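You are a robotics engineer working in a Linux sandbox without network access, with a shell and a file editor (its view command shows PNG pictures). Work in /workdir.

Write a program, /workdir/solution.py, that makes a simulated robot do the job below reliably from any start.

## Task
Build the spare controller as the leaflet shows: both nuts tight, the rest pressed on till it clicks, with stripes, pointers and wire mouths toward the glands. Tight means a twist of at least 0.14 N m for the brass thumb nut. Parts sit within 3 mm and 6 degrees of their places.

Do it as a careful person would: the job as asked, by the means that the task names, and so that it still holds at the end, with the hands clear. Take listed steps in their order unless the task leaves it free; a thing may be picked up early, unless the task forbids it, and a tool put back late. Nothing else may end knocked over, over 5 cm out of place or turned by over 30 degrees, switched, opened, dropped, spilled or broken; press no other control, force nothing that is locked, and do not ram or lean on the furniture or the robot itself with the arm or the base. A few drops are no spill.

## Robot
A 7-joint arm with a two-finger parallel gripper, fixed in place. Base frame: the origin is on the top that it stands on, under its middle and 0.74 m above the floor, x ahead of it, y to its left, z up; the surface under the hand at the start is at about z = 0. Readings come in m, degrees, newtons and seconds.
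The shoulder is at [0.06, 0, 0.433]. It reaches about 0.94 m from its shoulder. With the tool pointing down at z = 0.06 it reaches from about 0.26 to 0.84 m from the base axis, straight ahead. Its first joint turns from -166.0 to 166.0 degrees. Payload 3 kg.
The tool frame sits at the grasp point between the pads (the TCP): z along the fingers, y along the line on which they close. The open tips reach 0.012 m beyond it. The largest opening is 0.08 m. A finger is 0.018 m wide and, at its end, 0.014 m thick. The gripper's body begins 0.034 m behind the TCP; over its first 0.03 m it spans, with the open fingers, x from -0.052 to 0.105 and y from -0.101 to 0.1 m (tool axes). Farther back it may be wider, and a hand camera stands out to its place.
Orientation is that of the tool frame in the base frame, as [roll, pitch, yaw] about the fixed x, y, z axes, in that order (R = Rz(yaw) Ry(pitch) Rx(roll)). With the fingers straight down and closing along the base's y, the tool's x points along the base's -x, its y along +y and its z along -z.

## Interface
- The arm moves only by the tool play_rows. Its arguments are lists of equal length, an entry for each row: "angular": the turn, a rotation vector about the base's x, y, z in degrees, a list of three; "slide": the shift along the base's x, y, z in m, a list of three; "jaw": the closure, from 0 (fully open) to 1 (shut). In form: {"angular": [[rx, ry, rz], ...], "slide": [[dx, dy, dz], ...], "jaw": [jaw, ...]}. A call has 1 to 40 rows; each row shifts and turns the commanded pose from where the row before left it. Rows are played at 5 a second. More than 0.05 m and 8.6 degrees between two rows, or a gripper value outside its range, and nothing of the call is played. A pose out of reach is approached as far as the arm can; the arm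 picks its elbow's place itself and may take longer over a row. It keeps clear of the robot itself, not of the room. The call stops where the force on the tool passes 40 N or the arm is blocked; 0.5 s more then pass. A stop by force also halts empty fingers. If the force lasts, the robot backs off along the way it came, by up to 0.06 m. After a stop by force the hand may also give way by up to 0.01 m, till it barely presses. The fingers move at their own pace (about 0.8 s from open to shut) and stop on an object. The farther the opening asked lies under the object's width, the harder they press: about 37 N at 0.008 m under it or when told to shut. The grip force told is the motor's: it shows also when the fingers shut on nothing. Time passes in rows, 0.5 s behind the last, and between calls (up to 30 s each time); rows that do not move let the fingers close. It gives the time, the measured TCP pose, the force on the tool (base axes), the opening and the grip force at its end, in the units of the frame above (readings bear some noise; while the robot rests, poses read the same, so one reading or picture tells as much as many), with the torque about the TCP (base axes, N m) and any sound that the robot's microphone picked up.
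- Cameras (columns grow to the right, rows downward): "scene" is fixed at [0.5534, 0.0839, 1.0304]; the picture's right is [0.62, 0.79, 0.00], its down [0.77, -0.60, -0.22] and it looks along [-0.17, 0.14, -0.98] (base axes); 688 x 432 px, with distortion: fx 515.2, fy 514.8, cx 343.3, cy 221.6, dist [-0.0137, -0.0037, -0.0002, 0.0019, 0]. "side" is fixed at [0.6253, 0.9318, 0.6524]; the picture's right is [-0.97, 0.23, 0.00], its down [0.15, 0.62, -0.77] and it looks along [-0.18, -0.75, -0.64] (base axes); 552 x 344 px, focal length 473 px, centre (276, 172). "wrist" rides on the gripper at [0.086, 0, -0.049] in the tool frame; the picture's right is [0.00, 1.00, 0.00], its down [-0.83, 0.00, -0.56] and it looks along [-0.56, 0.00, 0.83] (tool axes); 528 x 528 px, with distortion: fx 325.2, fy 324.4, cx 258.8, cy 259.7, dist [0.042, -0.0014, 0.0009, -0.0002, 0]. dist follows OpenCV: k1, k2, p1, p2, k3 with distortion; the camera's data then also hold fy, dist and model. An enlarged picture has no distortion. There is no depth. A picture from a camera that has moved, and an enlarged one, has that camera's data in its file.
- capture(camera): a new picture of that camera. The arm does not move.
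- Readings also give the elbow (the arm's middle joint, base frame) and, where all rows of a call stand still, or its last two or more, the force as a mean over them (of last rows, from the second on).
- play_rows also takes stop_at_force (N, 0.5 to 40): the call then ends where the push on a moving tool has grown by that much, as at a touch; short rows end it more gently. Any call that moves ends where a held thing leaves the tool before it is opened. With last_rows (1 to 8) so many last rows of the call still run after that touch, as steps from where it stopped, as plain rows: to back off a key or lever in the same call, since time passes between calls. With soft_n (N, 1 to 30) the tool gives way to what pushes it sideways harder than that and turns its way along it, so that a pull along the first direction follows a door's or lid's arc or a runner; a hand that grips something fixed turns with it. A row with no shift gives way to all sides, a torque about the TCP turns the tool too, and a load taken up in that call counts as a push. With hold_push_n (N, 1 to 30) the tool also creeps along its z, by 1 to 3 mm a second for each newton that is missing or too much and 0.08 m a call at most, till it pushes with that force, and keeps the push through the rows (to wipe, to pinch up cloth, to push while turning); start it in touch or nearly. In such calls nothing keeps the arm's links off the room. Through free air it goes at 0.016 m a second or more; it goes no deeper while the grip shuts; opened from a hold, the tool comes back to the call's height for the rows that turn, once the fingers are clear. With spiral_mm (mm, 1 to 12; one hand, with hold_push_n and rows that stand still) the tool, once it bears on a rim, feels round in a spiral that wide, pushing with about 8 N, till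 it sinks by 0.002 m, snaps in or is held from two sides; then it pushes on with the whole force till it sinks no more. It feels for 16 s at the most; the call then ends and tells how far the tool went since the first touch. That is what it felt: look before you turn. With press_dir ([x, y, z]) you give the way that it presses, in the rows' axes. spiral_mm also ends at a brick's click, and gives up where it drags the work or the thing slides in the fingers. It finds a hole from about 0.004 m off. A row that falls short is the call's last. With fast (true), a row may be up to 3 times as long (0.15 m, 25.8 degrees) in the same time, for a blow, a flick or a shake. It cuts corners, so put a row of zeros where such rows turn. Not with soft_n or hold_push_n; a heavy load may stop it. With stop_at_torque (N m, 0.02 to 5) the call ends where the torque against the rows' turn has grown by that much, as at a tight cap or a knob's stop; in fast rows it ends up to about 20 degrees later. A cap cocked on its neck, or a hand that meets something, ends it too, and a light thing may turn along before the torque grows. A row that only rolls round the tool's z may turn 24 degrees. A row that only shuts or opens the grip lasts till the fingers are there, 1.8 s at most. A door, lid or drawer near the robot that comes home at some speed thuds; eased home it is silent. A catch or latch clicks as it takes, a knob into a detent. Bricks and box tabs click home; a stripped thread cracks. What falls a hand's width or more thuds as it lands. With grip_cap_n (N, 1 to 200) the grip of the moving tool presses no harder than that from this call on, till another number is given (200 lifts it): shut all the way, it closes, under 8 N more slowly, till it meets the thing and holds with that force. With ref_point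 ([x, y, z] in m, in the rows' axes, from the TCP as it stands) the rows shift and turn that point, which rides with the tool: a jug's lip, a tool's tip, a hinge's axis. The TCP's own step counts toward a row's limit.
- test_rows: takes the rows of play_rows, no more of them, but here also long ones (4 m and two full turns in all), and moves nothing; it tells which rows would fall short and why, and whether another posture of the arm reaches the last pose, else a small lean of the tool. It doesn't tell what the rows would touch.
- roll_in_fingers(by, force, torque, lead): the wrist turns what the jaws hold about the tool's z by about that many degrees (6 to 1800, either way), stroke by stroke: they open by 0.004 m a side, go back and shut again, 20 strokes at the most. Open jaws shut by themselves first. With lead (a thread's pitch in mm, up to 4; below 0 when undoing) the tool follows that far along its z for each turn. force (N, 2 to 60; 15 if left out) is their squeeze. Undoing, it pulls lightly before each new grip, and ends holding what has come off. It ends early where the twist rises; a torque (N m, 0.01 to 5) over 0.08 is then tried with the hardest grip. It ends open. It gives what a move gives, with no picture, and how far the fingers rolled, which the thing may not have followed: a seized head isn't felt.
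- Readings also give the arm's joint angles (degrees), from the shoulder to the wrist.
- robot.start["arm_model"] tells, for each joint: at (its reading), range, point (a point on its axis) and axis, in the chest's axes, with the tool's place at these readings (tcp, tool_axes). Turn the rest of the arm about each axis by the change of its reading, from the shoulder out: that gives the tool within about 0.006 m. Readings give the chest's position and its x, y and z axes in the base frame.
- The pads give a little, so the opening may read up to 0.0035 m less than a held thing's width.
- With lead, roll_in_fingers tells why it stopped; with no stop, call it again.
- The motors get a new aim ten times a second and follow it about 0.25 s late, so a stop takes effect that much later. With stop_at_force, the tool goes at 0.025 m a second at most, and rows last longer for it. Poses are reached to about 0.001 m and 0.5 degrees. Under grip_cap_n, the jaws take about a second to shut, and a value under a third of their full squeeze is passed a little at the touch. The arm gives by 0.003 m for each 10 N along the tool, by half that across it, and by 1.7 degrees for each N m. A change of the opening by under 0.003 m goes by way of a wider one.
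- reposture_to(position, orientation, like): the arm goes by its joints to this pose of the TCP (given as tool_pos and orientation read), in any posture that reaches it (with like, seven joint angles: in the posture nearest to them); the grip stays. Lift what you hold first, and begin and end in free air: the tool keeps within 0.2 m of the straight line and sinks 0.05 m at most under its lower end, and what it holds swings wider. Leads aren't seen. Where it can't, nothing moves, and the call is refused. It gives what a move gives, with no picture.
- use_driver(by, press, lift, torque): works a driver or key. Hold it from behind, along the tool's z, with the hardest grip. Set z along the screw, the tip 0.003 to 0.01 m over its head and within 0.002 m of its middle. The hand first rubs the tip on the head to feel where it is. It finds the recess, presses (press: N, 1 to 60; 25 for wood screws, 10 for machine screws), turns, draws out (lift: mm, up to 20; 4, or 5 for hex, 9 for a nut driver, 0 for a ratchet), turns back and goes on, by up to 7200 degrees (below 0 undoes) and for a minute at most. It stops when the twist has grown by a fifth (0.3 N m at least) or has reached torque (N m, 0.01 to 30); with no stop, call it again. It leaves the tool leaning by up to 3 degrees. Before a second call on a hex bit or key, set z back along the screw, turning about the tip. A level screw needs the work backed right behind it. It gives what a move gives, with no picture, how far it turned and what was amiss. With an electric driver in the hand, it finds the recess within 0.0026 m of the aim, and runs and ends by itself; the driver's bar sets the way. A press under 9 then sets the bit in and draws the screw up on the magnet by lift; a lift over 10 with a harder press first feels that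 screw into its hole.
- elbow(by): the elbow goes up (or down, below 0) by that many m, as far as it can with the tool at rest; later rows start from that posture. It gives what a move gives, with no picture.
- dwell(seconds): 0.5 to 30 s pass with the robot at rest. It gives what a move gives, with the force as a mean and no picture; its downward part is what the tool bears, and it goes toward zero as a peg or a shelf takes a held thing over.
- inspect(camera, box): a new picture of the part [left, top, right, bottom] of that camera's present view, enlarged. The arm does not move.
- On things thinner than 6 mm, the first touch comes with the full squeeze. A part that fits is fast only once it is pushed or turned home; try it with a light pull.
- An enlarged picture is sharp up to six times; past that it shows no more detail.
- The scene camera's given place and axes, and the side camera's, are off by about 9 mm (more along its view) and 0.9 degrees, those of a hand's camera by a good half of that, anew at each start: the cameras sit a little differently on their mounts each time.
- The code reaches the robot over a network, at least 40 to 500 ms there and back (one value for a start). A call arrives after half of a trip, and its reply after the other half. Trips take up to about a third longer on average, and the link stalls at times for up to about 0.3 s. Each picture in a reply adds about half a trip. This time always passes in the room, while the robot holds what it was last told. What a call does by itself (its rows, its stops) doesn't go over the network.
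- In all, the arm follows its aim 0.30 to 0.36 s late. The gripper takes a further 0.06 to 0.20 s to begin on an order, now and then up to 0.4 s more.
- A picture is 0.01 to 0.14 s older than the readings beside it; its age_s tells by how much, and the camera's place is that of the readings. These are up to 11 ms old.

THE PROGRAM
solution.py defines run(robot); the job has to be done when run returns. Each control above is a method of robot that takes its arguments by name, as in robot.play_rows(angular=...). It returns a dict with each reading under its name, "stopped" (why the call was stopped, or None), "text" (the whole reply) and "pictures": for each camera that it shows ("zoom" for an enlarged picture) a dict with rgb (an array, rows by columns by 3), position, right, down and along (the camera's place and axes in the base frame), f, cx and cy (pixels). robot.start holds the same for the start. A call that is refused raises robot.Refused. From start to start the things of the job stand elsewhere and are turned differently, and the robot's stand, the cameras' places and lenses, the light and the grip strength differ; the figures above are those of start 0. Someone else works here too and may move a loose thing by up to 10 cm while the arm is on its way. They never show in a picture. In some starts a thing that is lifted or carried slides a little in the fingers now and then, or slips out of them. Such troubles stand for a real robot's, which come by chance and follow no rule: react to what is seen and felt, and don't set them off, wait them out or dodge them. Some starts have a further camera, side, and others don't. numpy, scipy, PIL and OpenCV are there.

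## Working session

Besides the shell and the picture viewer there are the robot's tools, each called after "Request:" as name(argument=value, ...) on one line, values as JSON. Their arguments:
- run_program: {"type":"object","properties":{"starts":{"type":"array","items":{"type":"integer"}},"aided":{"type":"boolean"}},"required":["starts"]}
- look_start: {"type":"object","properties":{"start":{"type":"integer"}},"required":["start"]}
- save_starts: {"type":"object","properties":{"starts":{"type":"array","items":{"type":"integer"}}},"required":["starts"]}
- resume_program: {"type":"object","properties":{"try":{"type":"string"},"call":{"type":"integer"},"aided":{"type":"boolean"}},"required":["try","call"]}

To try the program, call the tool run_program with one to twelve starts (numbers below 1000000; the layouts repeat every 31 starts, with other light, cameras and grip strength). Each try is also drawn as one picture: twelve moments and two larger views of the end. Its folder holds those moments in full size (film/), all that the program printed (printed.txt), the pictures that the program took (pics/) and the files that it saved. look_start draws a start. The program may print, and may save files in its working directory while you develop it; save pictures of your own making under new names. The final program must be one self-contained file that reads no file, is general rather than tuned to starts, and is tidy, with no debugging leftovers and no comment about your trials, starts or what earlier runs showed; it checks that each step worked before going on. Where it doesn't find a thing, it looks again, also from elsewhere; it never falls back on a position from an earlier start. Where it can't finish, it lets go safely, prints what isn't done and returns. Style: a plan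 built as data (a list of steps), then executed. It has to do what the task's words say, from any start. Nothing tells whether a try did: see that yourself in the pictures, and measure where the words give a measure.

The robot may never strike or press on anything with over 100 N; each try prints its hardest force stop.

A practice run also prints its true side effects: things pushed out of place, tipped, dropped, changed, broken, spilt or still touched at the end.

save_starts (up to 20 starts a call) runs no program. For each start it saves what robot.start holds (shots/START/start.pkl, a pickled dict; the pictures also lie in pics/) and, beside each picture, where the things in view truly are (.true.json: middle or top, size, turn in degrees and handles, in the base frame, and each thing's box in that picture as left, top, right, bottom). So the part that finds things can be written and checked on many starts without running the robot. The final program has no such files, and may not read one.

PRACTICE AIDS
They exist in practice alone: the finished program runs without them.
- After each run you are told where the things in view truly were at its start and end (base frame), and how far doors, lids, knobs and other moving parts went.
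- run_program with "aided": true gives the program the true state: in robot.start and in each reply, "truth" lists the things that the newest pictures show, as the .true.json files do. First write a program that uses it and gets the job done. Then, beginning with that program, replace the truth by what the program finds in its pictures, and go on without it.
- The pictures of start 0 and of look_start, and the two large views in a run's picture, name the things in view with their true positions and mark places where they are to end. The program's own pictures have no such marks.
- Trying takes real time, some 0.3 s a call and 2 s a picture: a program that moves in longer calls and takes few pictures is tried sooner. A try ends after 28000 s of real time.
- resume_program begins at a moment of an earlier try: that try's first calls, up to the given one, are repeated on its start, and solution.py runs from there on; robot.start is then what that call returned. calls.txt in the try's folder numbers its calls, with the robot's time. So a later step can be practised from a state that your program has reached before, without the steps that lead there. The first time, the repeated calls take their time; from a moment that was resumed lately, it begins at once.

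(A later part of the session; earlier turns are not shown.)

```bash
cd /workdir/dev; export OMP_NUM_THREADS=1; python3 -m cProfile -o /tmp/prof fake.py 0 >/dev/null; python3 - <<'E'
import pstats
s=pstats.Stats('/tmp/prof'); s.sort_stats('cumulative').print_stats(48); s.sort_stats('tottime').print_stats(14)
E
```

```text
Tue Dec 22 01:51:50 2026    /tmp/prof

         34615238 function calls (34598934 primitive calls) in 145.718 seconds

   Ordered by: cumulative time
   List reduced from 2746 to 48 due to restriction <48>

   ncalls  tottime  percall  cumtime  percall filename:lineno(function)
    526/1    0.014    0.000  149.387  149.387 {built-in method builtins.exec}
        1    0.000    0.000  149.387  149.387 fake.py:1(<module>)
        1    0.000    0.000  146.899  146.899 fake.py:60(main)
       12    0.000    0.000  146.247   12.187 /workdir/src/11_plan.py:98(perform)
       12    0.001    0.000  122.612   10.218 /workdir/src/11_plan.py:19(supply)
       16    0.000    0.000  117.056    7.316 /workdir/src/10_skills.py:167(fetch)
       14    0.000    0.000   93.790    6.699 /workdir/src/11_plan.py:69(press_on)
     2982   13.314    0.004   92.062    0.031 /workdir/src/05_kinematics.py:44(follow)
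      327    0.030    0.000   62.387    0.191 /workdir/src/06_arm.py:44(play)
      327    0.288    0.001   62.138    0.190 fake.py:30(play_rows)
      265    0.036    0.000   60.315    0.228 /workdir/src/06_arm.py:54(glide)
       16    0.002    0.000   58.116    3.632 /workdir/src/10_skills.py:138(bring)
    28354   22.613    0.001   57.868    0.002 /workdir/src/05_kinematics.py:30(forward)
       92    0.019    0.000   53.103    0.577 /workdir/src/08_scene.py:109(go)
      540    0.072    0.000   51.127    0.095 /workdir/src/05_kinematics.py:61(solve)
       92    0.009    0.000   46.970    0.511 /workdir/src/06_arm.py:140(travel)
    10316    0.005    0.000   33.702    0.003 {built-in method builtins.min}
       36    0.000    0.000   33.676    0.935 /workdir/src/10_skills.py:170(<genexpr>)
       20    0.008    0.000   33.676    1.684 /workdir/src/09_grasps.py:205(grasp_for)
       70    0.030    0.000   31.533    0.450 /workdir/src/08_scene.py:135(looks)
      203    0.044    0.000   29.311    0.144 /workdir/src/09_grasps.py:79(strain)
       16    0.001    0.000   25.260    1.579 fake.py:90(pick)
       16    0.002    0.000   25.255    1.578 /workdir/src/10_skills.py:60(pick)
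       41    0.000    0.000   24.708    0.603 /workdir/src/10_skills.py:29(go_over)
        1    0.000    0.000   23.979   23.979 /workdir/src/11_plan.py:46(set_board)
        1    0.000    0.000   23.726   23.726 /workdir/src/11_plan.py:52(fasten)
       20    0.216    0.011   22.208    1.110 /workdir/src/09_grasps.py:104(grasps)
       62    0.011    0.000   21.520    0.347 /workdir/src/09_grasps.py:190(choices)
       80    0.001    0.000   20.763    0.260 /workdir/src/06_arm.py:76(feel)
     9768    0.082    0.000   19.580    0.002 /workdir/src/08_scene.py:21(distance)
       83    0.002    0.000   18.763    0.226 /workdir/src/09_grasps.py:195(standings)
      166    0.041    0.000   18.761    0.113 /workdir/src/09_grasps.py:165(seatings)
       12    0.001    0.000   16.130    1.344 /workdir/src/10_skills.py:207(sits)
     9854    6.487    0.001   16.025    0.002 /workdir/src/01_geom.py:138(distance)
       42    0.001    0.000   16.010    0.381 fake.py:92(move)
       42    0.006    0.000   16.010    0.381 /workdir/src/09_grasps.py:244(next_move)
        8    0.000    0.000   15.580    1.947 /workdir/src/08_scene.py:157(look)
     3693    0.116    0.000   14.758    0.004 /workdir/src/04_world.py:64(sunk)
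     1001    0.165    0.000   14.278    0.014 /workdir/src/09_grasps.py:46(sunk)
       92    0.017    0.000   14.234    0.155 /workdir/src/06_arm.py:114(route)
      184    0.007    0.000   13.078    0.071 /workdir/src/06_arm.py:101(plain_posture)
        3    0.000    0.000   12.075    4.025 /workdir/src/10_skills.py:108(set_down)
   772344   11.132    0.000   11.132    0.000 {method 'reduce' of 'numpy.ufunc' objects}
        6    0.000    0.000   11.020    1.837 fake.py:73(restudy)
       88    0.003    0.000   10.333    0.117 /workdir/src/06_arm.py:63(rise)


Tue Dec 22 01:51:50 2026    /tmp/prof

         34615238 function calls (34598934 primitive calls) in 145.718 seconds

   Ordered by: internal time
   List reduced from 2746 to 14 due to restriction <14>

   ncalls  tottime  percall  cumtime  percall filename:lineno(function)
    28354   22.613    0.001   57.868    0.002 /workdir/src/05_kinematics.py:30(forward)
     2982   13.314    0.004   92.062    0.031 /workdir/src/05_kinematics.py:44(follow)
   772344   11.132    0.000   11.132    0.000 {method 'reduce' of 'numpy.ufunc' objects}
     9854    6.487    0.001   16.025    0.002 /workdir/src/01_geom.py:138(distance)
     7976    4.299    0.001    5.204    0.001 /workdir/src/04_world.py:26(carried)
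      530    3.691    0.007    8.702    0.016 /workdir/src/04_world.py:41(__init__)
     7142    3.535    0.000    9.228    0.001 /workdir/src/04_world.py:49(under)
```

```bash
cd /workdir; ls; ls src dev; wc -l src/* dev/hook.py; cat mk
```

```text
dev
mk
pics
res
runs
shots
solution.py
src
start0
tab.py
dev:
M0.npy
M0t.npy
a1.py
a2.py
a3.py
ba.py
c1.py
c2.py
d.py
e.py
f1.py
fake.py
g1.py
g2.py
h1.py
h2.py
hook.py
k1.py
m1.py
m2.py
m3.py
m4.py
mont.py
mount0.npy
o1.py
p1.py
pic.py
pl.py
pl2.py
q1.py
q2.py
s1.py
s2.py
show
st
st.py
t1.py
tools.py
v1.py
v10.py
v11.py
v12.py
v2.py
v3.py
v4.py
v5.py
v6.py
v7.py
v8.py
v9.py
w1.py
w2.py
w3.py
w4.py
w5.py
w6.py
x0.py
x1.py

src:
01_geom.py
02_models.py
03_view.py
04_world.py
05_kinematics.py
06_arm.py
07_colour.py
08_scene.py
09_grasps.py
10_skills.py
11_plan.py
   218 src/01_geom.py
   123 src/02_models.py
   178 src/03_view.py
    66 src/04_world.py
    72 src/05_kinematics.py
   149 src/06_arm.py
   347 src/07_colour.py
   339 src/08_scene.py
   273 src/09_grasps.py
   219 src/10_skills.py
   149 src/11_plan.py
   120 dev/hook.py
  2253 total
#!/bin/sh
cat src/*.py "$@" > solution.py
```

```bash
cd /workdir; cat src/01*; cat src/02*
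```

```text
import contextlib
import functools
import itertools
import re
from types import SimpleNamespace

import cv2
import numpy as np
from scipy.optimize import least_squares
from scipy.spatial.transform import Rotation

# ---------------------------------------------------------------- geometry
# Lengths are in mm and angles in degrees. A pose is a 4 x 4 matrix.

X, Y, Z = np.eye(3)


def unit(v):
    return v / np.maximum(np.linalg.norm(v, axis=-1, keepdims=True), 1e-12)


def shift(*xyz):
    pose = np.eye(4)
    pose[:3, 3] = np.hstack(xyz)
    return pose


def turn(rotvec):
    pose = np.eye(4)
    pose[:3, :3] = cv2.Rodrigues(np.radians(np.asarray(rotvec, float)))[0]
    return pose


def inverse(pose):
    return np.linalg.inv(pose)


def apply(pose, points):
    return np.asarray(points) @ pose[:3, :3].T + pose[:3, 3]


def nudged(pose, twist):
    """The pose shifted by twist[:3] and turned about its own origin by twist[3:]."""
    moved = turn(twist[3:]) @ pose
    moved[:3, 3] = pose[:3, 3] + twist[:3]
    return moved


def twist_between(a, b):
    """The twist with which nudged() takes pose a to pose b."""
    rotvec = Rotation.from_matrix(b[:3, :3] @ a[:3, :3].T).as_rotvec(degrees=True)
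    return np.r_[b[:3, 3] - a[:3, 3], rotvec]


def gap(a, b):
    """The distance and the angle between two poses."""
    twist = twist_between(a, b)
    return np.linalg.norm(twist[:3]), np.linalg.norm(twist[3:])


def angle(u, v):
    return np.degrees(np.arccos(np.clip(unit(u) @ unit(v), -1, 1)))


def heading(v):
    return np.degrees(np.arctan2(v[1], v[0]))


def flat(x, y, yaw, z=0.0):
    return shift(x, y, z) @ turn(Z * yaw)


class Solid:
    """A convex prism: an anticlockwise outline drawn from z0 to z1, then placed."""

    def __init__(self, outline, z0, z1, paint, place=None, taper=1.0, bevel=0.0):
        outline = np.asarray(outline, float)
        count, middle = len(outline), outline.mean(0)
        low = np.c_[outline, np.full(count, z0)]
        high = np.c_[middle + (outline - middle) * taper, np.full(count, z1)]
        self.corners = apply(np.eye(4) if place is None else place, np.r_[low, high])
        self.paint, self.bevel = paint, bevel
        self.shade = {"white": 1, "black": -1}.get(paint, 0) * (z1 - z0 < 0.1)  # of a mark against its face
        ring = [(i, (i + 1) % count) for i in range(count)]
        self.faces = [[i, j, j + count, i + count] for i, j in ring]
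        self.faces += [list(range(count))[::-1], list(range(count, 2 * count))]
        a, b, c = (self.corners[[face[k] for face in self.faces]] for k in range(3))
        self.normals = unit(np.cross(b - a, c - b))
        self.offsets = (self.normals * a).sum(1)
        # Each edge: its two corners, then the two faces that meet in it.
        self.edges = np.array([edge for i, j in ring for edge in (
            (i, j, i, count), (i + count, j + count, i, count + 1), (j, j + count, i, j))])


def oblong(x, y, width, depth, radius=0.0):
    signs = np.array([(1, 1), (-1, 1), (-1, -1), (1, -1)])
    corners = (x, y) + signs * (width / 2 - radius, depth / 2 - radius)
    if not radius:
        return corners
    arcs = np.radians(90 * np.arange(4)[:, None] + np.linspace(0, 90, 5))
    return (corners[:, None] + radius * np.stack([np.cos(arcs), np.sin(arcs)], -1)).reshape(-1, 2)


def circle(x, y, diameter, sides=24):
    around = np.radians(np.arange(sides) * 360 / sides)
    return (x, y) + diameter / 2 * np.c_[np.cos(around), np.sin(around)]


def ring(middle, diameter, count=12):
    return middle + np.c_[circle(0, 0, diameter, count), np.zeros(count)]


def block(x, y, width, depth, z0, z1, paint, **more):
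    return Solid(oblong(x, y, width, depth), z0, z1, paint, **more)


def post(x, y, diameter, z0, z1, paint, sides=24, **more):
    return Solid(circle(x, y, diameter, sides), z0, z1, paint, **more)


def mark(outline, z, paint, place=None):
    """A flat patch on a face."""
    return Solid(outline, z - 0.01, z + 0.03, paint, place)


class Shape:
    """A thing made of solids, with sample points on its edges and faces, that far apart."""

    def __init__(self, solids, spacing=1.0):
        self.solids, self.spacing = solids, spacing
        self.corners = np.concatenate([s.corners for s in solids])
        self.low, self.high = self.corners.min(0), self.corners.max(0)
        self.middle = (self.low + self.high) / 2
        self.radius = np.linalg.norm(self.corners - self.middle, axis=1).max()
        self.middles = np.array([s.corners.mean(0) for s in solids])
        self.radii = np.array([np.linalg.norm(s.corners - s.corners.mean(0), axis=1).max() for s in solids])

    def distance(self, points, most=1e3, paint=None):
        """A lower bound of each point's distance (in the shape's frame), told up to most."""
        distances = np.full(len(points), float(most))
        close = np.flatnonzero(np.abs(points - self.middle).max(1, initial=0) < self.radius + most)
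        points = points[close]
        for solid in self.solids:
            if paint in (None, solid.paint):
                boxed = (points > solid.corners.min(0) - most) & (points < solid.corners.max(0) + most)
                near = np.flatnonzero(boxed.all(1))
                outside = (points[near] @ solid.normals.T - solid.offsets).max(1)
                distances[close[near]] = np.minimum(distances[close[near]], outside)
        return distances

    def hides(self, points, eye):
        """Which of the points (in the shape's frame) it hides from the eye."""
        hidden, rays = np.zeros(len(points), bool), eye - points
        lengths, offs = np.linalg.norm(rays, axis=1), eye - self.middles
        passes = (offs ** 2).sum(1, keepdims=True) - (offs @ rays.T / lengths) ** 2 < self.radii[:, None] ** 2
        for solid, passing in zip(self.solids, passes):
            near = np.flatnonzero(passing & ~hidden)
            if len(near):
                room, rate = solid.offsets[:, None] - solid.normals @ points[near].T, solid.normals @ rays[near].T
                reached = room / np.where(np.abs(rate) < 1e-9, 1e-9, rate)
                enter = np.where(rate <= -1e-9, reached, 0).max(0)
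                leave = np.where(rate > -1e-9, reached, 1).min(0)
                hidden[near] = (leave - enter) * lengths[near] > 0.02
        return hidden

    def edges(self):
        """Samples along the edges, less those where two solids of one paint lie flush."""
        ends = np.concatenate([s.corners[s.edges[:, :2]] for s in self.solids])
        sides = np.concatenate([s.normals[s.edges[:, 2:]] for s in self.solids])
        owners = [s for s in self.solids for _ in s.edges]
        lengths = np.linalg.norm(ends[:, 1] - ends[:, 0], axis=1)
        sharp = (sides[:, 0] * sides[:, 1]).sum(1) < 0.8
        counts = np.diff(np.round(np.r_[0, np.cumsum(lengths * (lengths > 0.1))] / self.spacing)).astype(int)
        edge = np.repeat(np.arange(len(counts)), counts)
        part_way = np.concatenate([(np.arange(n) + 1) / (n + 1) for n in counts])
        points = ends[edge, 0] + (ends[edge, 1] - ends[edge, 0]) * part_way[:, None]
        paints = np.array([s.paint for s in owners])[edge]
        keep = np.ones(len(edge), bool)
        for paint in set(paints):
            own = np.flatnonzero((paints == paint) & sharp[edge])
            a, b = 0.3 * sides[edge[own]].transpose(1, 0, 2)
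            before, behind, beyond = (self.distance(points[own] + by, 1, paint) < 0 for by in (a - b, b - a, a + b))
            keep[own] = ~((before != behind) & ~beyond)
        edge = edge[keep]
        return SimpleNamespace(points=points[keep], tangents=unit(ends[edge, 1] - ends[edge, 0]), sides=sides[edge],
                               sharp=sharp[edge], bevels=np.array([s.bevel for s in owners])[edge],
                               shades=np.array([s.shade for s in owners])[edge])

    def edges_seen(self, eye):
        """The visible edge samples: their places, tangents, ways outward across the view and shades."""
        edges = self.edges
        sight = unit(eye - edges.points)
        facing = np.einsum("nkj,nj->nk", edges.sides, sight) > 0
        outline = facing[:, 0] != facing[:, 1]
        across = np.cross(edges.tangents, sight)
        seen = (outline | facing.all(1) & edges.sharp) & (np.linalg.norm(across, axis=1) > 0.25)
        points, outward, across = edges.points[seen], edges.sides[seen].sum(1), unit(across[seen])
        sideways = np.where(edges.shades[seen, None], edges.sides[seen, 0], outward)
        across *= np.where((across * sideways).sum(1) < 0, -1, 1)[:, None]
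        clear = ~self.hides(points + 0.12 * unit(outward), eye)
        rounding = np.where(outline[seen, None], across, unit(outward)) - outward
        points = points + (edges.bevels * edges.sharp)[seen, None] * rounding
        return points[clear], edges.tangents[seen][clear], across[clear], edges.shades[seen][clear]

    @functools.cache
    def skin(self, spacing):
        """Samples spread evenly over the open faces, with their normals and paints."""
        fans = [(s.corners[[face[0], b, c]], normal, s.paint) for s in self.solids
                for face, normal in zip(s.faces, s.normals) for b, c in zip(face[1:], face[2:])]
        corners, normals, paints = map(np.array, zip(*fans))
        areas = np.linalg.norm(np.cross(corners[:, 1] - corners[:, 0], corners[:, 2] - corners[:, 0]), axis=1) / 2
        fan = np.searchsorted(np.cumsum(areas), np.arange(0.5 * spacing ** 2, areas.sum(), spacing ** 2))
        shares = np.arange(1, len(fan) + 1)[:, None] * (0.7548777, 0.5698403) % 1
        shares = np.where(shares.sum(1, keepdims=True) > 1, 1 - shares, shares)
        points = corners[fan, 0] + np.einsum("nk,nkj->nj", shares, corners[fan, 1:] - corners[fan, :1])
        free = self.distance(points + 0.015 * normals[fan], 1) > 0
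        return SimpleNamespace(points=points[free], normals=normals[fan][free], paints=paints[fan][free])


# ---------------------------------------------------------------- the things of the job
# Case and board share a frame: x along the long side, the glands toward -y.
# A part's origin is where it bears on its seat, with z up and its marked side toward -y.

FRONT = turn(X * 90)  # stands an outline up, facing -y
PIN = 7.4  # the length of pins, blades and plug feet
FLOOR, RIM, WALL = 8.0, 25.5, 65.0  # the case's inner level, its height, and half its depth
POST = 16.0  # the board's level in the case
STUDS = ((-72, 36), (72, -14))
SOCKET = 10.0  # the sockets' level on the board
WAY = 7.62  # the plugs' pitch


def pair(x, y, apart, width, depth, z, paint):
    return [mark(oblong(x + side * apart, y, width, depth), z, paint) for side in (-1, 1)]


def pins(apart, width, depth, paint):
    return [block(side * apart, 0, width, depth, -PIN, 0, paint) for side in (-1, 1)]


def case_solids():
    outer, inner = oblong(0, 0, 191.7, 129.8, 9.2), oblong(0, 0, 185.2, 123.2, 6.7)
    solids = [Solid([outer[k - 1], outer[k], inner[k], inner[k - 1]], 3, RIM, "pale") for k in range(len(outer))]
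    solids.append(Solid(inner, 3, FLOOR, "pale"))
    for x, y in STUDS + ((-72, -42), (72, -42), (72, 42), (0, 36), (0, -36), (40, 0), (-40, 0)):
        solids.append(post(x, y, 11, FLOOR, POST - 0.2, "pale", 16, taper=0.8))
    solids += [post(x, y, 5, POST - 1, 30.5, "steel", 12) for x, y in STUDS]
    for side in (-1, 1):
        solids += [block(105 * side, 0, 22, 43.4, 0, 4.3, "pale"), post(107.4 * side, 0, 8.7, 4, 9, "steel", 12)]
    return solids + [post(x, 13.7, 19, WALL - 1, WALL + 18.5, "black", 12, place=FRONT) for x in (-50, -12, 32)]


def board_solids():
    solids = [block(0, 0, 166, 104, 0, 2, "blue")]
    for x, y in STUDS:
        solids += [mark(circle(x, y, 13.5), 2, "steel"), mark(circle(x, y, 6.6), 2.02, "any")]
    for x in (-36, -4):
        solids += [block(x, 32.7, 22, 17.6, 2, SOCKET, "black"), mark(oblong(x, 25.3, 8.1, 2.7), SOCKET, "white")]
        solids += pair(x, 33, 5, 4.9, 4.9, SOCKET, "black")
    solids += [block(-52, -2.2, 25, 18.5, 2, SOCKET, "black")] + pair(-52, -2, 6, 8.7, 4.1, SOCKET, "black")
    solids += [block(38, -0.1, 30.6, 11.2, 2, SOCKET, "black")] + pair(38, 0, 8, 10.8, 4.2, SOCKET, "black")
    for x, ways in ((-50, 2), (-12, 3), (32, 4)):
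        solids.append(block(x, -36, ways * WAY + 3.2, 13, 2, SOCKET, "green"))
        solids.append(mark(oblong(x, -36, ways * WAY - 0.6, 9.2), SOCKET, "any"))
    for x in (34, 66):
        solids += [block(x, 34, 12, 12, 2, 9.7, "blue"), post(x, 34, 5, 9.7, 20, "steel", 12)]
    return solids + [block(5 * fin, 1, 2, 18, 2, 26, "steel") for fin in range(-3, 4)]


def short_holder_solids():
    solids = [block(0, 0, 156, 48, 0, 5, "grey", bevel=1)]
    for x in (-55, 0):
        solids += [block(x, 0, 27, 22, 5, 14, "grey")] + pair(x, 0, 5, 4.2, 4.2, 14, "any")
    return solids + [block(55, 0, 30, 23, 5, 14, "grey")] + pair(55, 0, 6, 8.2, 3.5, 14, "any")


def long_holder_solids():
    solids = [block(0, 0, 204, 48, 0, 5, "grey", bevel=1), block(-78, 0, 35, 16, 5, 14, "grey")]
    for x, ways in ((-25.75, 2), (22.5, 3), (78.5, 4)):
        solids += [block(x, 0, ways * WAY + 7.1, 17, 5, 14, "grey"), mark(oblong(x, 0, ways * WAY + 0.9, 10), 14, "any")]
    return solids + pair(-78, 0, 8, 10, 3.4, 14, "any")


def capacitor_solids():
    around = np.radians(np.linspace(-116, -64, 4))
    arc = np.c_[np.cos(around), np.sin(around)]
    stripe = Solid(np.r_[11.2 * arc, 9.2 * arc[[-1, 0]]], 0.9, 34.1, "white", bevel=0.3)
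    body = post(0, 0, 21.8, 0, 34, "black", bevel=1, place=turn(Z * 7.5))
    return [body, stripe, mark(circle(0, 0, 17.2), 34, "steel")] + pins(5, 2, 2, "steel")


def plug_solids(ways):
    solids = [block(0, 0, ways * WAY + 0.7, 14, 0, 17, "green", bevel=0.6),
              block(0, 0, ways * WAY - 1.2, 8, -PIN, 0, "green")]
    for x in (np.arange(ways) - (ways - 1) / 2) * WAY:
        solids += [mark(circle(x, 0.7, 5.4, 16), 17, "steel"), mark(oblong(x, 7.3, 5.1, 5.1), 7, "black", FRONT)]
    return solids


class Kind:
    """A sort of thing: its shape and chief paint, and for a part the size of its body.

    alike is the least turn about z after which it looks the same, bulk what the hand keeps clear of,
    handle the middle and size of what the pads bear on, and entry how far it goes into or onto its seat."""

    def __init__(self, name, solids, paint, size=None, alike=360, is_round=False, spacing=0.8, bulk=None,
                 handle=None, entry=PIN):
        self.name, self.paint, self.size, self.alike, self.is_round = name, paint, size, alike, is_round
        self.shape, self.bulk, self.entry = Shape(solids, spacing), bulk or solids, entry
        self.centre = Z * size[2] / 2 if size else self.shape.middle
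        self.handle = np.array(handle or (self.centre, size or 3 * [0]), float)
        self.pins = self.shape.corners[self.shape.corners[:, 2] < -1]


CASE = Kind("case", case_solids(), "pale", spacing=2.0)
CASE_BLOCK = Shape([Solid(oblong(0, 0, 191.7, 129.8, 9.2), 3, RIM, "not wood"), block(0, 0, 232, 43.4, 0, 4.3, "not wood")]
                   + [post(x, 13.7, 19, WALL - 1, WALL + 17, "not wood", 8, place=FRONT) for x in (-50, -12, 32)])
BOARD = Kind("circuit board", board_solids(), "blue", spacing=1.5, handle=((0, 1, 14), (32, 18, 24)), entry=14.5)
SHORT_HOLDER = Kind("short holder", short_holder_solids(), "grey", spacing=1.5)
LONG_HOLDER = Kind("long holder", long_holder_solids(), "grey", spacing=1.5)
LEAFLET = Kind("leaflet", [block(0, 151, 422, 302, -1, 0, "not wood", place=turn(X * 61))], "not wood", spacing=5.0,
               bulk=[block(0, 100 + 0.277 * z, 426, 200 - 0.554 * z, 0, z + 7, "any") for z in range(0, 264, 7)]
               + [block(0, 680, 3000, 1000, 0, 1000, "any")])  # with the wall behind it
PLATE = Kind("robot's plate", [block(-26, 42.5, 346, 345, 68, 102, "not wood"), post(0, 0, 270, 0, 68, "not wood", 16)], "not wood")

CAPACITOR = Kind("capacitor", capacitor_solids(), "black", (22, 22, 34), is_round=True)
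RELAY = Kind("relay", [block(0, 0, 24, 18, 0, 25, "orange", bevel=0.7)] + pins(6, 6, 1.4, "brass"),
             "orange", (24, 18, 25), alike=180)
FUSE = Kind("fuse", [block(0, 0, 28, 8.2, 0, 18, "yellow", bevel=0.6), block(0, 0, 29.2, 9.2, 18, 21, "yellow", bevel=0.5)]
            + pins(8, 8, 1.4, "steel"), "yellow", (29.2, 9.2, 21), alike=180, handle=((0, 0, 19.5), (29.2, 9.2, 3)))
PLUGS = {ways: Kind(f"{ways}-way plug", plug_solids(ways), "green", (ways * WAY + 0.7, 14, 17)) for ways in (2, 3, 4)}
KNOB = Kind("knob", [post(0, 0, 16.2, 0, 15.3, "black"), post(0, 0, 14.4, 14, 16.8, "black"),
                     mark(oblong(0, -3.6, 1.5, 7.3), 16.8, "white"), mark(oblong(0, 8.5, 1.5, 15), 8.2, "white", FRONT)],
            "black", (15.6, 15.6, 16.8), is_round=True, spacing=0.6, handle=((0, 0, 7.7), (16.2, 16.2, 15.3)), entry=9.5)
NUT = Kind("thumb nut", [post(0, 0, 11.7, 0, 9, "brass"), post(0, 0, 18.8, 9, 19, "brass", bevel=0.7),
                         mark(circle(0, 0, 5.9), 19, "black")],
           "brass", (19, 19, 19), alike=0, is_round=True, handle=((0, 0, 14), (18.8, 18.8, 10)), entry=12.5)
PARTS = {CAPACITOR: 2, RELAY: 1, FUSE: 1, PLUGS[2]: 1, PLUGS[3]: 1, PLUGS[4]: 1, KNOB: 2, NUT: 2}
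FLAT_THINGS = {BOARD: 70, LONG_HOLDER: 40, SHORT_HOLDER: 40}  # with the width of a patch of their paint
HOLDERS = {CAPACITOR: (SHORT_HOLDER, (-55, 0)), RELAY: (SHORT_HOLDER, (55,)), FUSE: (LONG_HOLDER, (-78,))}
```

```bash
cd /workdir; cat src/03* src/04* src/05* src/06*
```

```text
# ---------------------------------------------------------------- pictures and edge fitting

def camera_pose(picture):
    pose = shift(1000 * np.asarray(picture["position"]))
    axes = np.stack([picture[name] for name in ("right", "down", "along")], 1)
    pose[:3, :3] = Rotation.from_matrix(axes).as_matrix()
    return pose


class View:
    """One picture without distortion, taken from that tool pose by a camera on that mount."""

    def __init__(self, picture, tool, mount):
        self.rgb, self.focus = picture["rgb"], float(picture["f"])
        self.centre = np.array([picture["cx"], picture["cy"]], float)
        self.size = np.array(self.rgb.shape[1::-1])
        self.usable = np.full(self.rgb.shape[:2], 255, np.uint8)
        self.lens = np.array([[self.focus, 0, self.centre[0]], [0, self.focus, self.centre[1]], Z])
        if "dist" in picture:
            real = self.lens.copy()
            real[1, 1] = picture.get("fy", self.focus)
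            self.rgb, self.usable = (cv2.undistort(image, real, np.asarray(picture["dist"], float), None, self.lens)
                                     for image in (self.rgb, self.usable))
        self.usable = cv2.erode(self.usable // 255, np.ones((7, 7), np.uint8), borderValue=0)
        self.tool, self.pose = tool, tool @ mount
        self.paint_odds = self.range = None

    @property
    def eye(self):
        return self.pose[:3, 3]

    def project(self, points):
        seen = (points - self.eye) @ self.pose[:3, :3]
        return self.centre + self.focus * seen[..., :2] / np.maximum(seen[..., 2:], 1.0)

    def rays(self, pixels):
        pixels = (np.asarray(pixels, float) - self.centre) / self.focus
        return unit(np.concatenate([pixels, np.ones_like(pixels[..., :1])], -1) @ self.pose[:3, :3].T)

    def on_level(self, pixels, z):
        rays = self.rays(pixels)
        return self.eye + rays * (z - self.eye[2]) / np.minimum(rays[..., 2:], -1e-3)

    def read(self, image, points):
        """An image's values where the points appear; those beyond it get its border's."""
        columns, rows = np.moveaxis(np.clip(self.project(points) + 0.5, 0, self.size - 1).astype(int), -1, 0)
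        return image[rows, columns]

    def shows(self, points):
        return self.read(self.usable, points) > 0

    def covered(self, solids, pose, grown=0):
        """The pixels that these solids cover, and so many more around them."""
        mask = np.zeros_like(self.usable)
        for solid in solids:
            corners = apply(pose, solid.corners)
            if ((corners - self.eye) @ self.pose[:3, 2]).max() > 0:
                outline = np.clip(self.project(corners), -2e4, 2e4).round().astype(np.int32)
                cv2.fillConvexPoly(mask, cv2.convexHull(outline), 1)
        return cv2.dilate(mask, np.ones((2 * round(grown) + 1,) * 2, np.uint8)) > 0

    def scale(self, point):
        """Pixels for each mm at that point."""
        return self.focus / max((point - self.eye) @ self.pose[:3, 2], 1.0)

    def blurred(self, sigma):
        return self.blur_level(max(0, round(2 * np.log2(max(sigma, 0.1) / 0.7))))

    @functools.lru_cache(12)
    def blur_level(self, level):
        return cv2.GaussianBlur(self.rgb.astype(np.float32), (0, 0), 0.7 * 2 ** (level / 2))


def sample(image, pixels):
    """The image's values at a two-dimensional array of pixel places."""
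    return cv2.remap(image, pixels.astype(np.float32), None, cv2.INTER_LINEAR, borderMode=cv2.BORDER_REPLICATE)


CONTRASTS = np.array([[0.58, 2, 0], [0.58, -2, 2], [0.58, 0, -2]])  # a change of hue counts more than a shadow


class EdgeSearch:
    """The colour steps that a view shows beside the edges of a placed shape."""

    def __init__(self, view, shape, pose, reach, others=()):
        self.view = view
        points, tangents, across, shades = shape.edges_seen(apply(inverse(pose), view.eye))
        world = apply(pose, points)
        keep = view.shows(world)
        for other, place in others:
            back = inverse(place)
            keep &= ~other.hides(apply(back, world), apply(back, view.eye))
        self.points, world = points[keep], world[keep]
        self.across = across[keep] @ pose[:3, :3].T
        self.levels, self.strength = np.zeros((2, len(world), 1))
        if not len(world):
            return
        scale = view.scale(world.mean(0))
        step = max(reach / 12, 0.7 / scale)
        count = int(np.ceil(reach / step)) + 2
        steps = step * np.arange(-count, count + 1)
        line = world[:, None] + self.across[:, None] * steps[:, None]
        along = (tangents[keep] @ pose[:3, :3].T)[:, None] * max(0.3, 1.5 / scale)
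        image = view.blurred(0.6 * step * scale)
        colours = sum(sample(image, view.project(line + k * along)) for k in (-1, 0, 1)) / 3
        rise = np.linalg.norm((colours[:, 2:] - colours[:, :-2]) @ CONTRASTS, axis=2)
        contrast = (rise / (colours[:, 1:-1].mean(2) + 40))[:, 1:-1]
        before, here, after = rise[:, :-2], rise[:, 1:-1], rise[:, 2:]
        peak = (here > before) & (here >= after) & view.shows(line[:, 2:-2])
        peak &= (colours[:, 3:-1] - colours[:, 1:-3]).sum(2) * shades[keep, None] <= 0
        fraction = 0.5 * (before - after) / np.minimum(before - 2 * here + after, -1e-6)
        self.strength = peak * contrast ** 2 / (contrast ** 2 + 0.07 ** 2)
        self.strength *= np.sqrt(contrast / (contrast + 0.3))
        self.levels = (world * self.across).sum(1)[:, None] + steps[2:-2] + step * fraction * peak

    def match(self, world, width):
        """For each sample at its present place: the way to the best step, and its weight."""
        misses = self.levels - (world * self.across).sum(1)[:, None]
        weights = self.strength / (1 + (misses / width) ** 2) ** 2
        best = np.arange(len(world)), weights.argmax(1)
        return misses[best], weights[best]

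    def slopes(self, world, origin):
        """How the samples move across their edges under a twist about the origin."""
        return np.c_[self.across, np.radians(np.cross(world - origin, self.across))]


def fit_edges(shape, pose, views, reaches, spread=(5, 5, 5, 20, 20, 20), axes=None, others=()):
    """Refine a pose on the views' edges, within the spread (along the axes) of the guess.

    Each view may be shifted a little against the rest. Returns the pose and each edge sample's support."""
    axes = np.kron(np.eye(2), np.eye(3) if axes is None else axes)
    prior = axes @ np.diag(np.asarray(spread, float) ** -2) @ axes.T
    guess, supports, offsets = pose, [], np.zeros((len(views), 3))
    for reach in reaches:
        searches = [EdgeSearch(view, shape, shift(by) @ pose, reach, others) for view, by in zip(views, offsets)]
        for width in reach * np.array([0.8, 0.6, 0.45, 0.35, 0.3]):
            stiffness = np.repeat([0.03 * len(search.points) / width ** 2 + 10 for search in searches], 3)
            normal = np.diag(np.r_[np.zeros(6), stiffness])
            normal[:6, :6] = prior
            pull, supports = np.r_[prior @ twist_between(pose, guess), -stiffness * offsets.ravel()], []
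            for search, by, own in zip(searches, offsets, np.eye(len(views))):
                world = apply(pose, search.points) + by
                misses, weights = search.match(world, width)
                slopes = np.c_[search.slopes(world, pose[:3, 3]), np.kron(own, search.across)]
                normal += slopes.T * weights @ slopes / width ** 2
                pull += slopes.T @ (weights * misses) / width ** 2
                supports.append(weights)
            step = np.linalg.solve(normal, pull)
            pose, offsets = nudged(pose, step[:6]), offsets + step[6:].reshape(-1, 3)
    return pose, np.concatenate([[0.0], *supports])


def fit_mount(shape, pose, views, mount, nominal, reaches, spread):
    """Refine the hand camera's mount together with the pose of a thing that all views show."""
    prior, guess, support = np.diag(np.r_[spread, [8] * 3, [1] * 3].astype(float) ** -2), pose, 0.0
    for reach in reaches:
        searches = [EdgeSearch(view, shape, pose, reach) for view in views]
        for width in reach * np.array([0.8, 0.6, 0.45, 0.35, 0.3]):
            normal, supports = prior.copy(), []
            pull = prior @ np.r_[twist_between(pose, guess), twist_between(mount, nominal)]
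            for search in searches:
                view = search.view
                world = apply(view.pose @ inverse(view.tool @ mount) @ pose, search.points)
                misses, weights = search.match(world, width)
                slopes = np.c_[search.slopes(world, pose[:3, 3]),
                               -search.slopes(world, view.eye) @ np.kron(np.eye(2), view.tool[:3, :3])]
                normal += slopes.T * weights @ slopes / width ** 2
                pull += slopes.T @ (weights * misses) / width ** 2
                supports.append(weights)
            step = np.linalg.solve(normal, pull)
            pose, mount = nudged(pose, step[:6]), nudged(mount, step[6:])
        support = np.concatenate(supports).mean()
        for view in views:
            view.pose = view.tool @ mount
    return pose, mount, support


# ---------------------------------------------------------------- the hand and the room

TIP = 12.3  # how far the fingers reach beyond the TCP
SIDEWAYS = np.eye(4)[:, [1, 2, 0, 3]]  # draws an outline in y and z along x
FINGER = Shape([block(0, 7, 18, 14, -6, TIP, "any"),
                Solid([(0, -36), (26, -36), (26, -23), (14, -6), (0, -6)], -10.5, 10.5, "any", SIDEWAYS)], 4)
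PALM = Shape([block(0, 0, 48, 202, -50, -34, "any"), block(0, 0, 64, 204, -110, -46, "any"),
              block(-42, 0, 24, 30, -86, -48, "any"), post(0, 0, 110, -240, -110, "any", 8),
              Solid([(60, -72), (98, -47), (115, -70), (80, -100), (30, -100)][::-1], -25, 25, "any", FRONT)], 14)


def hull_points(shape):
    return np.r_[shape.corners, shape.edges.points, shape.skin(1.3 * shape.spacing).points]


FINGER_POINTS, PALM_POINTS = hull_points(FINGER), hull_points(PALM)


def finger_points(opening):
    one = FINGER_POINTS + Y * opening / 2
    return np.r_[one, one * (1, -1, 1)]


def carried(poses, points):
    """The points under each pose of a batch."""
    poses = np.asarray(poses, np.float32)
    return (poses[..., :3, :] @ np.float32(np.c_[points, np.ones(len(points))].T)).swapaxes(-1, -2)


def hand_points(opening):
    return np.r_[PALM_POINTS, finger_points(opening)]


class Terrain:
    """The heights of placed solids over the table, in cells of 1 mm."""

    CORNER, CELLS = (-400, -1100), (2200, 1550)

    def __init__(self, placed, ground=0):
        self.heights = np.zeros(self.CELLS, np.int16)  # in tenths of a mm
        outlines = [apply(pose, solid.corners) for solids, pose in placed for solid in solids]
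        for corners in sorted(outlines, key=lambda corners: corners[:, 2].max()):
            hull = cv2.convexHull(np.round(16 * (corners[:, :2] - self.CORNER)).astype(np.int32))
            cv2.fillConvexPoly(self.heights, hull, 10 * float(corners[:, 2].max()), shift=4)
        np.maximum(self.heights, 10 * np.int16(ground), out=self.heights)

    def under(self, points, margin):
        """The least heights at these places that keep that margin from everything."""
        columns, rows = (np.clip(points[..., k] - (self.CORNER[k] - 0.5), 0, self.CELLS[1 - k] - 1).astype(np.int32) for k in (0, 1))
        if not rows.size:
            return np.zeros(rows.shape)
        top, left = max(0, rows.min() - margin), max(0, columns.min() - margin)
        window = self.heights[top:rows.max() + margin + 1, left:columns.max() + margin + 1]
        form = cv2.getStructuringElement(cv2.MORPH_ELLIPSE if margin < 7 else cv2.MORPH_RECT, (2 * margin + 1,) * 2)
        heights = cv2.dilate(window, form).take((rows - top) * window.shape[1] + columns - left) * np.float32(0.1)
        return heights + np.where((heights > 0) | (margin >= 7), np.float32(margin), np.float32(0.8))

    def depth(self, points, margin):
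        """How deep each set of points comes within that margin of anything; 0 if it stays clear."""
        return np.maximum(0, (self.under(points, margin) - points[..., 2]).max(-1))

    def sunk(self, poses, points, margin):
        """That depth for the same points under each pose of a batch."""
        return np.concatenate([self.depth(carried(some, points), margin) for some in np.array_split(poses, 1 + len(poses) // 200)])


# ---------------------------------------------------------------- kinematics

def pose_of(reading):
    pose = shift(1000 * np.asarray(reading["tool_pos"]))
    pose[:3, :3] = Rotation.from_euler("xyz", reading["orientation"], degrees=True).as_matrix()
    return pose


def pointing_down(camera_side, tilt=0.0):
    """The tool with its camera toward that heading and raised by the tilt."""
    return turn(Z * camera_side) @ turn(X * 180) @ turn(Y * tilt)


class Kinematics:
    """The arm's joints and tool poses, for whole batches at a time."""

    SPARE = 6  # kept from the ends of each joint's range

    def __init__(self, start):
        model, chest = start["arm_model"], 1000 * np.asarray(start["chest position"])
        self.rest = np.asarray(model["at"], float)
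        self.low, self.high = np.asarray(model["range"], float).T + [[self.SPARE], [-self.SPARE]]
        self.points = 1000 * np.asarray(model["point"]) + chest
        self.axes = unit(np.asarray(model["axis"], float))
        self.tool = shift(1000 * np.asarray(model["tcp"]) + chest)
        self.tool[:3, :3] = Rotation.from_matrix(np.transpose(model["tool_axes"])).as_matrix()

    def forward(self, joints):
        """The tool's poses, and a point on and the way of each joint's axis."""
        chain = np.tile(np.eye(4), (len(joints), 1, 1))
        points, axes = [], []
        for point, axis, by in zip(self.points, self.axes, np.radians(joints - self.rest).T):
            points.append(chain[:, :3, :3] @ point + chain[:, :3, 3])
            axes.append(chain[:, :3, :3] @ axis)
            cross, by = np.cross(np.eye(3), axis), by[:, None, None]
            step = np.tile(np.eye(4), (len(joints), 1, 1))
            step[:, :3, :3] += np.sin(by) * cross + (1 - np.cos(by)) * (cross @ cross)
            step[:, :3, 3] = point - step[:, :3, :3] @ point
            chain = chain @ step
        return chain @ self.tool, np.stack(points, 1), np.stack(axes, 1)

    def follow(self, goals, joints, rounds=25):
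        """Joints for the goals, found from those given, and whether each goal is reached."""
        goals, joints = np.asarray(goals), np.array(joints, float)
        upright = np.array([0, 0, 0.05, 0, 0.015, 0, 0])
        for _ in range(rounds):
            tools, points, axes = self.forward(joints)
            turns = Rotation.from_matrix(goals[:, :3, :3] @ tools[:, :3, :3].transpose(0, 2, 1))
            errors = np.c_[goals[:, :3, 3] - tools[:, :3, 3], 5 * turns.as_rotvec(degrees=True)]
            slopes = np.concatenate([np.radians(np.cross(axes, tools[:, None, :3, 3] - points)), 5 * axes], 2)
            excess = joints - np.clip(joints, self.low, self.high)
            stiffness = upright ** 2 + 4.0 * (excess != 0) + 1e-3 + 2e-5 * (errors ** 2).sum(1, keepdims=True)
            normal = slopes @ slopes.transpose(0, 2, 1) + stiffness[:, None] * np.eye(7)
            pull = slopes @ errors[..., None] - (upright ** 2 * joints + 4.0 * excess)[..., None]
            step = np.linalg.solve(normal, pull)[..., 0]
            joints += step * np.minimum(1, 25 / np.abs(step).max(1, keepdims=True, initial=1e-9))
        return joints, (np.linalg.norm(errors, axis=1) < 1.0) & (np.abs(excess).max(1) < 2)

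    def solve(self, goals):
        """A plain posture for each goal, and its strain (infinite if out of reach)."""
        goals = np.asarray(goals)
        bearing = heading(goals[:, :3, 3].T)
        seeds = np.tile([0.0, 35, 0, 115, 0, 30, 0], (len(goals), 1))
        middle = (self.low[6] + self.high[6]) / 2
        seeds[:, 0] = bearing
        seeds[:, 6] = (bearing - heading(goals[:, :3, 0].T) - middle) % 360 - 180 + middle
        joints, reached = self.follow(goals, seeds)
        room = np.minimum(joints - self.low, self.high - joints)
        strain = np.maximum(0, 1 - room / 12).sum(1) + np.abs(joints[:, 2]) / 20 + np.abs(joints[:, 4]) / 90
        return joints, np.where(reached & (np.abs(joints[:, 2]) < 40), strain, np.inf)


# ---------------------------------------------------------------- moving

class Trouble(Exception):
    """Something went otherwise than planned; place is where to look for the thing concerned."""

    def __init__(self, what, place=None):
        super().__init__(what)
        self.place = place


class Unreachable(Trouble):
    """The hand can't be brought to a pose."""


class Arm:
    """The robot's controls, in mm and poses. Its load is the Hold on what it carries, if anything."""

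    TUCKED = np.array([0, -17, 0, 152, 0, 45, 0])  # a posture high over the middle of the table
    TUCKS = np.array([0, 1, 1, 1, 1, 1, 0])
    STILL = np.zeros((1, 6))

    def __init__(self, robot):
        self.robot, self.kinematics, self.load, self.clicked = robot, Kinematics(robot.start), None, False
        self.note(robot.start)
        self.aim, self.jaw, self.lens = self.pose, 0.0, robot.start["pictures"]["wrist"]
        self.mount = inverse(self.pose) @ camera_pose(self.lens)

    def note(self, reply):
        """Take in a reply's readings; tell why the call was stopped, if it was."""
        self.pose, self.joints = pose_of(reply), np.asarray(reply["joint angles"], float)
        self.opening, self.force = 1000 * reply["gripper_width"], np.asarray(reply["contact_force"], float)
        self.stopped = reply["stopped"] or ("out of reach" if "out of reach" in reply["text"] else "")
        for sound in re.findall("snap|click|pop", " ".join(re.findall("heard.*", reply["text"]))):
            self.clicked = sound != "pop"
        if self.stopped:
            self.aim = self.pose
        if self.load and self.opening < 3:
            kind, self.load = self.load.kind, None
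            raise Trouble(f"the {kind.name} has slipped out of the fingers")
        return self.stopped

    def play(self, twists, **options):
        """Play rows; tell whether they ran to their end."""
        twists = np.asarray(twists, float)
        for rows in np.array_split(twists, np.ceil(len(twists) / 40)):
            self.aim = functools.reduce(nudged, rows, self.aim)
            if self.note(self.robot.play_rows(angular=rows[:, 3:].tolist(), slide=(rows[:, :3] / 1000).tolist(),
                                              jaw=[self.jaw] * len(rows), **options)):
                return False
        return True

    def glide(self, *goals, step=47.0, bend=8.3, rest=0, **options):
        """Move straight through the goals, by that many mm and degrees a row at most, then rest some rows."""
        twists = []
        for start, goal in zip((self.aim, *goals), goals):
            distance, turned = gap(start, goal)
            count = int(np.ceil(max(distance / step, turned / bend, 1)))
            twists += [twist_between(start, goal) / count] * count
        return self.play(np.r_[twists, self.STILL.repeat(rest, 0)], **options)

    def rise(self, by, **options):
        return self.glide(shift(0, 0, by) @ self.aim, **options)

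    def settle(self, goal):
        """Make up for what the hand falls beside a goal nearby; later moves keep that allowance."""
        for _ in range(2):
            error = twist_between(self.pose, goal)
            if np.linalg.norm(error[:2]) < 0.8 and abs(error[2]) < 1.5 and np.linalg.norm(error[3:]) < 0.7:
                break
            if not self.glide(nudged(self.aim, 0.6 * error), step=10, bend=3, rest=1):
                raise Trouble("the hand can't get to its place")
        self.aim = nudged(self.pose, twist_between(self.pose, goal) * min(1, 1.5 / (gap(self.pose, goal)[0] + 1e-6)))

    def feel(self, goal, force, step):
        """Move to a goal or until something is touched; tell how far above the goal the hand ends."""
        self.glide(goal, step=step, bend=2, rest=1, stop_at_force=force)
        return self.pose[2, 3] - goal[2, 3]

    def relax(self):
        """Take the pressure off what the hand bears on."""
        for _ in range(3):
            if np.linalg.norm(self.force) > 3:
                self.glide(shift(self.force / 3.2) @ self.aim, step=3, rest=2)

    def grip(self, opening, force=200):
        self.jaw = float(np.clip(1 - opening / 80, 0, 1))
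        self.play(self.STILL, grip_cap_n=force)

    def points(self):
        """Points all over the hand and its load."""
        load = [apply(self.load.pose, self.load.kind.shape.edges.points[::6])] if self.load else []
        return np.concatenate([hand_points(self.opening), *load])

    def in_view(self):
        """The fingers and the load, placed in the tool's frame."""
        fingers = [(FINGER, turn(Z * side) @ shift(0, self.opening / 2, 0)) for side in (0, 180)]
        return fingers + ([(self.load.kind.shape, self.load.pose)] if self.load else [])

    def plain_posture(self):
        """The plain posture for the hand's present pose, or the present one if there is none like it."""
        (joints,), (strain,) = self.kinematics.solve([self.pose])
        return joints if strain < np.inf and abs(joints[6] - self.joints[6]) < 150 else self.joints

    def sweep(self, corners):
        """The tool's poses, about a row apart, along a path through these postures."""
        legs = [np.linspace(a, b, 2 + int(np.abs(b - a).max() / 0.7))[1:] for a, b in zip(corners, corners[1:])]
        poses = self.kinematics.forward(np.concatenate([[corners[0]], *legs]))[0]
        turns = Rotation.from_matrix(poses[1:, :3, :3] @ poses[:-1, :3, :3].transpose(0, 2, 1)).magnitude()
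        rows = np.maximum(np.linalg.norm(np.diff(poses[:, :3, 3], axis=0), axis=1) / 36, np.degrees(turns) / 6.8)
        return poses[np.r_[False, np.diff(np.floor(np.r_[0, np.cumsum(rows)])) > 0]]

    def route(self, goal, terrain):
        """The clearest way to a goal, from the direct one to the one with the arm tucked up at both ends."""
        ends, points, routes = (self.plain_posture(), self.kinematics.solve([goal])[0][0]), self.points(), []
        for shares in sorted(itertools.product((0, 0.08, 0.2, 0.45, 0.7, 1), repeat=2), key=sum):
            over = [end + share * self.TUCKS * (self.TUCKED - end) for end, share in zip(ends, shares)]
            poses = np.r_[[self.pose], self.sweep([ends[0], *over, ends[1]]), [goal]]
            depths = terrain.sunk(poses, points, 10)
            routes.append((depths[1:].sum() + sum(shares), poses[1:], depths))
            if not depths[1:].any():
                break
        _, poses, depths = min(routes, key=lambda route: route[0])
        if depths.max() > max(depths[0], depths[-1]) + 40:
            raise Unreachable("the hand has no clear way")
        return poses

    def straighten(self, terrain):
        """Go back to the plain posture where the arm has drifted from it and the hand has room to sway."""
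        joints = self.plain_posture()
        if np.abs(joints - self.joints).max() > 25 or self.stopped:
            depths = terrain.sunk(np.r_[[self.pose], self.sweep([self.joints, joints])], self.points(), 10)
            if depths.max() < depths[0] + 8:
                angles = Rotation.from_matrix(self.aim[:3, :3]).as_euler("xyz", degrees=True)
                with contextlib.suppress(self.robot.Refused):
                    self.note(self.robot.reposture_to(position=(self.aim[:3, 3] / 1000).tolist(),
                                                      orientation=angles.tolist(), like=joints.tolist()))

    def travel(self, goal, terrain, slack):
        """Go through free air to a goal, or to within that many mm of it."""
        for _ in range(3):
            self.glide(*self.route(goal, terrain), rest=2)
            if "force" in self.stopped:
                raise Trouble("the hand met something on its way")
            self.straighten(terrain)
            if np.less(gap(self.pose, goal), (slack, slack / 2)).all():
                return
        raise Unreachable("the arm can't get there")
```

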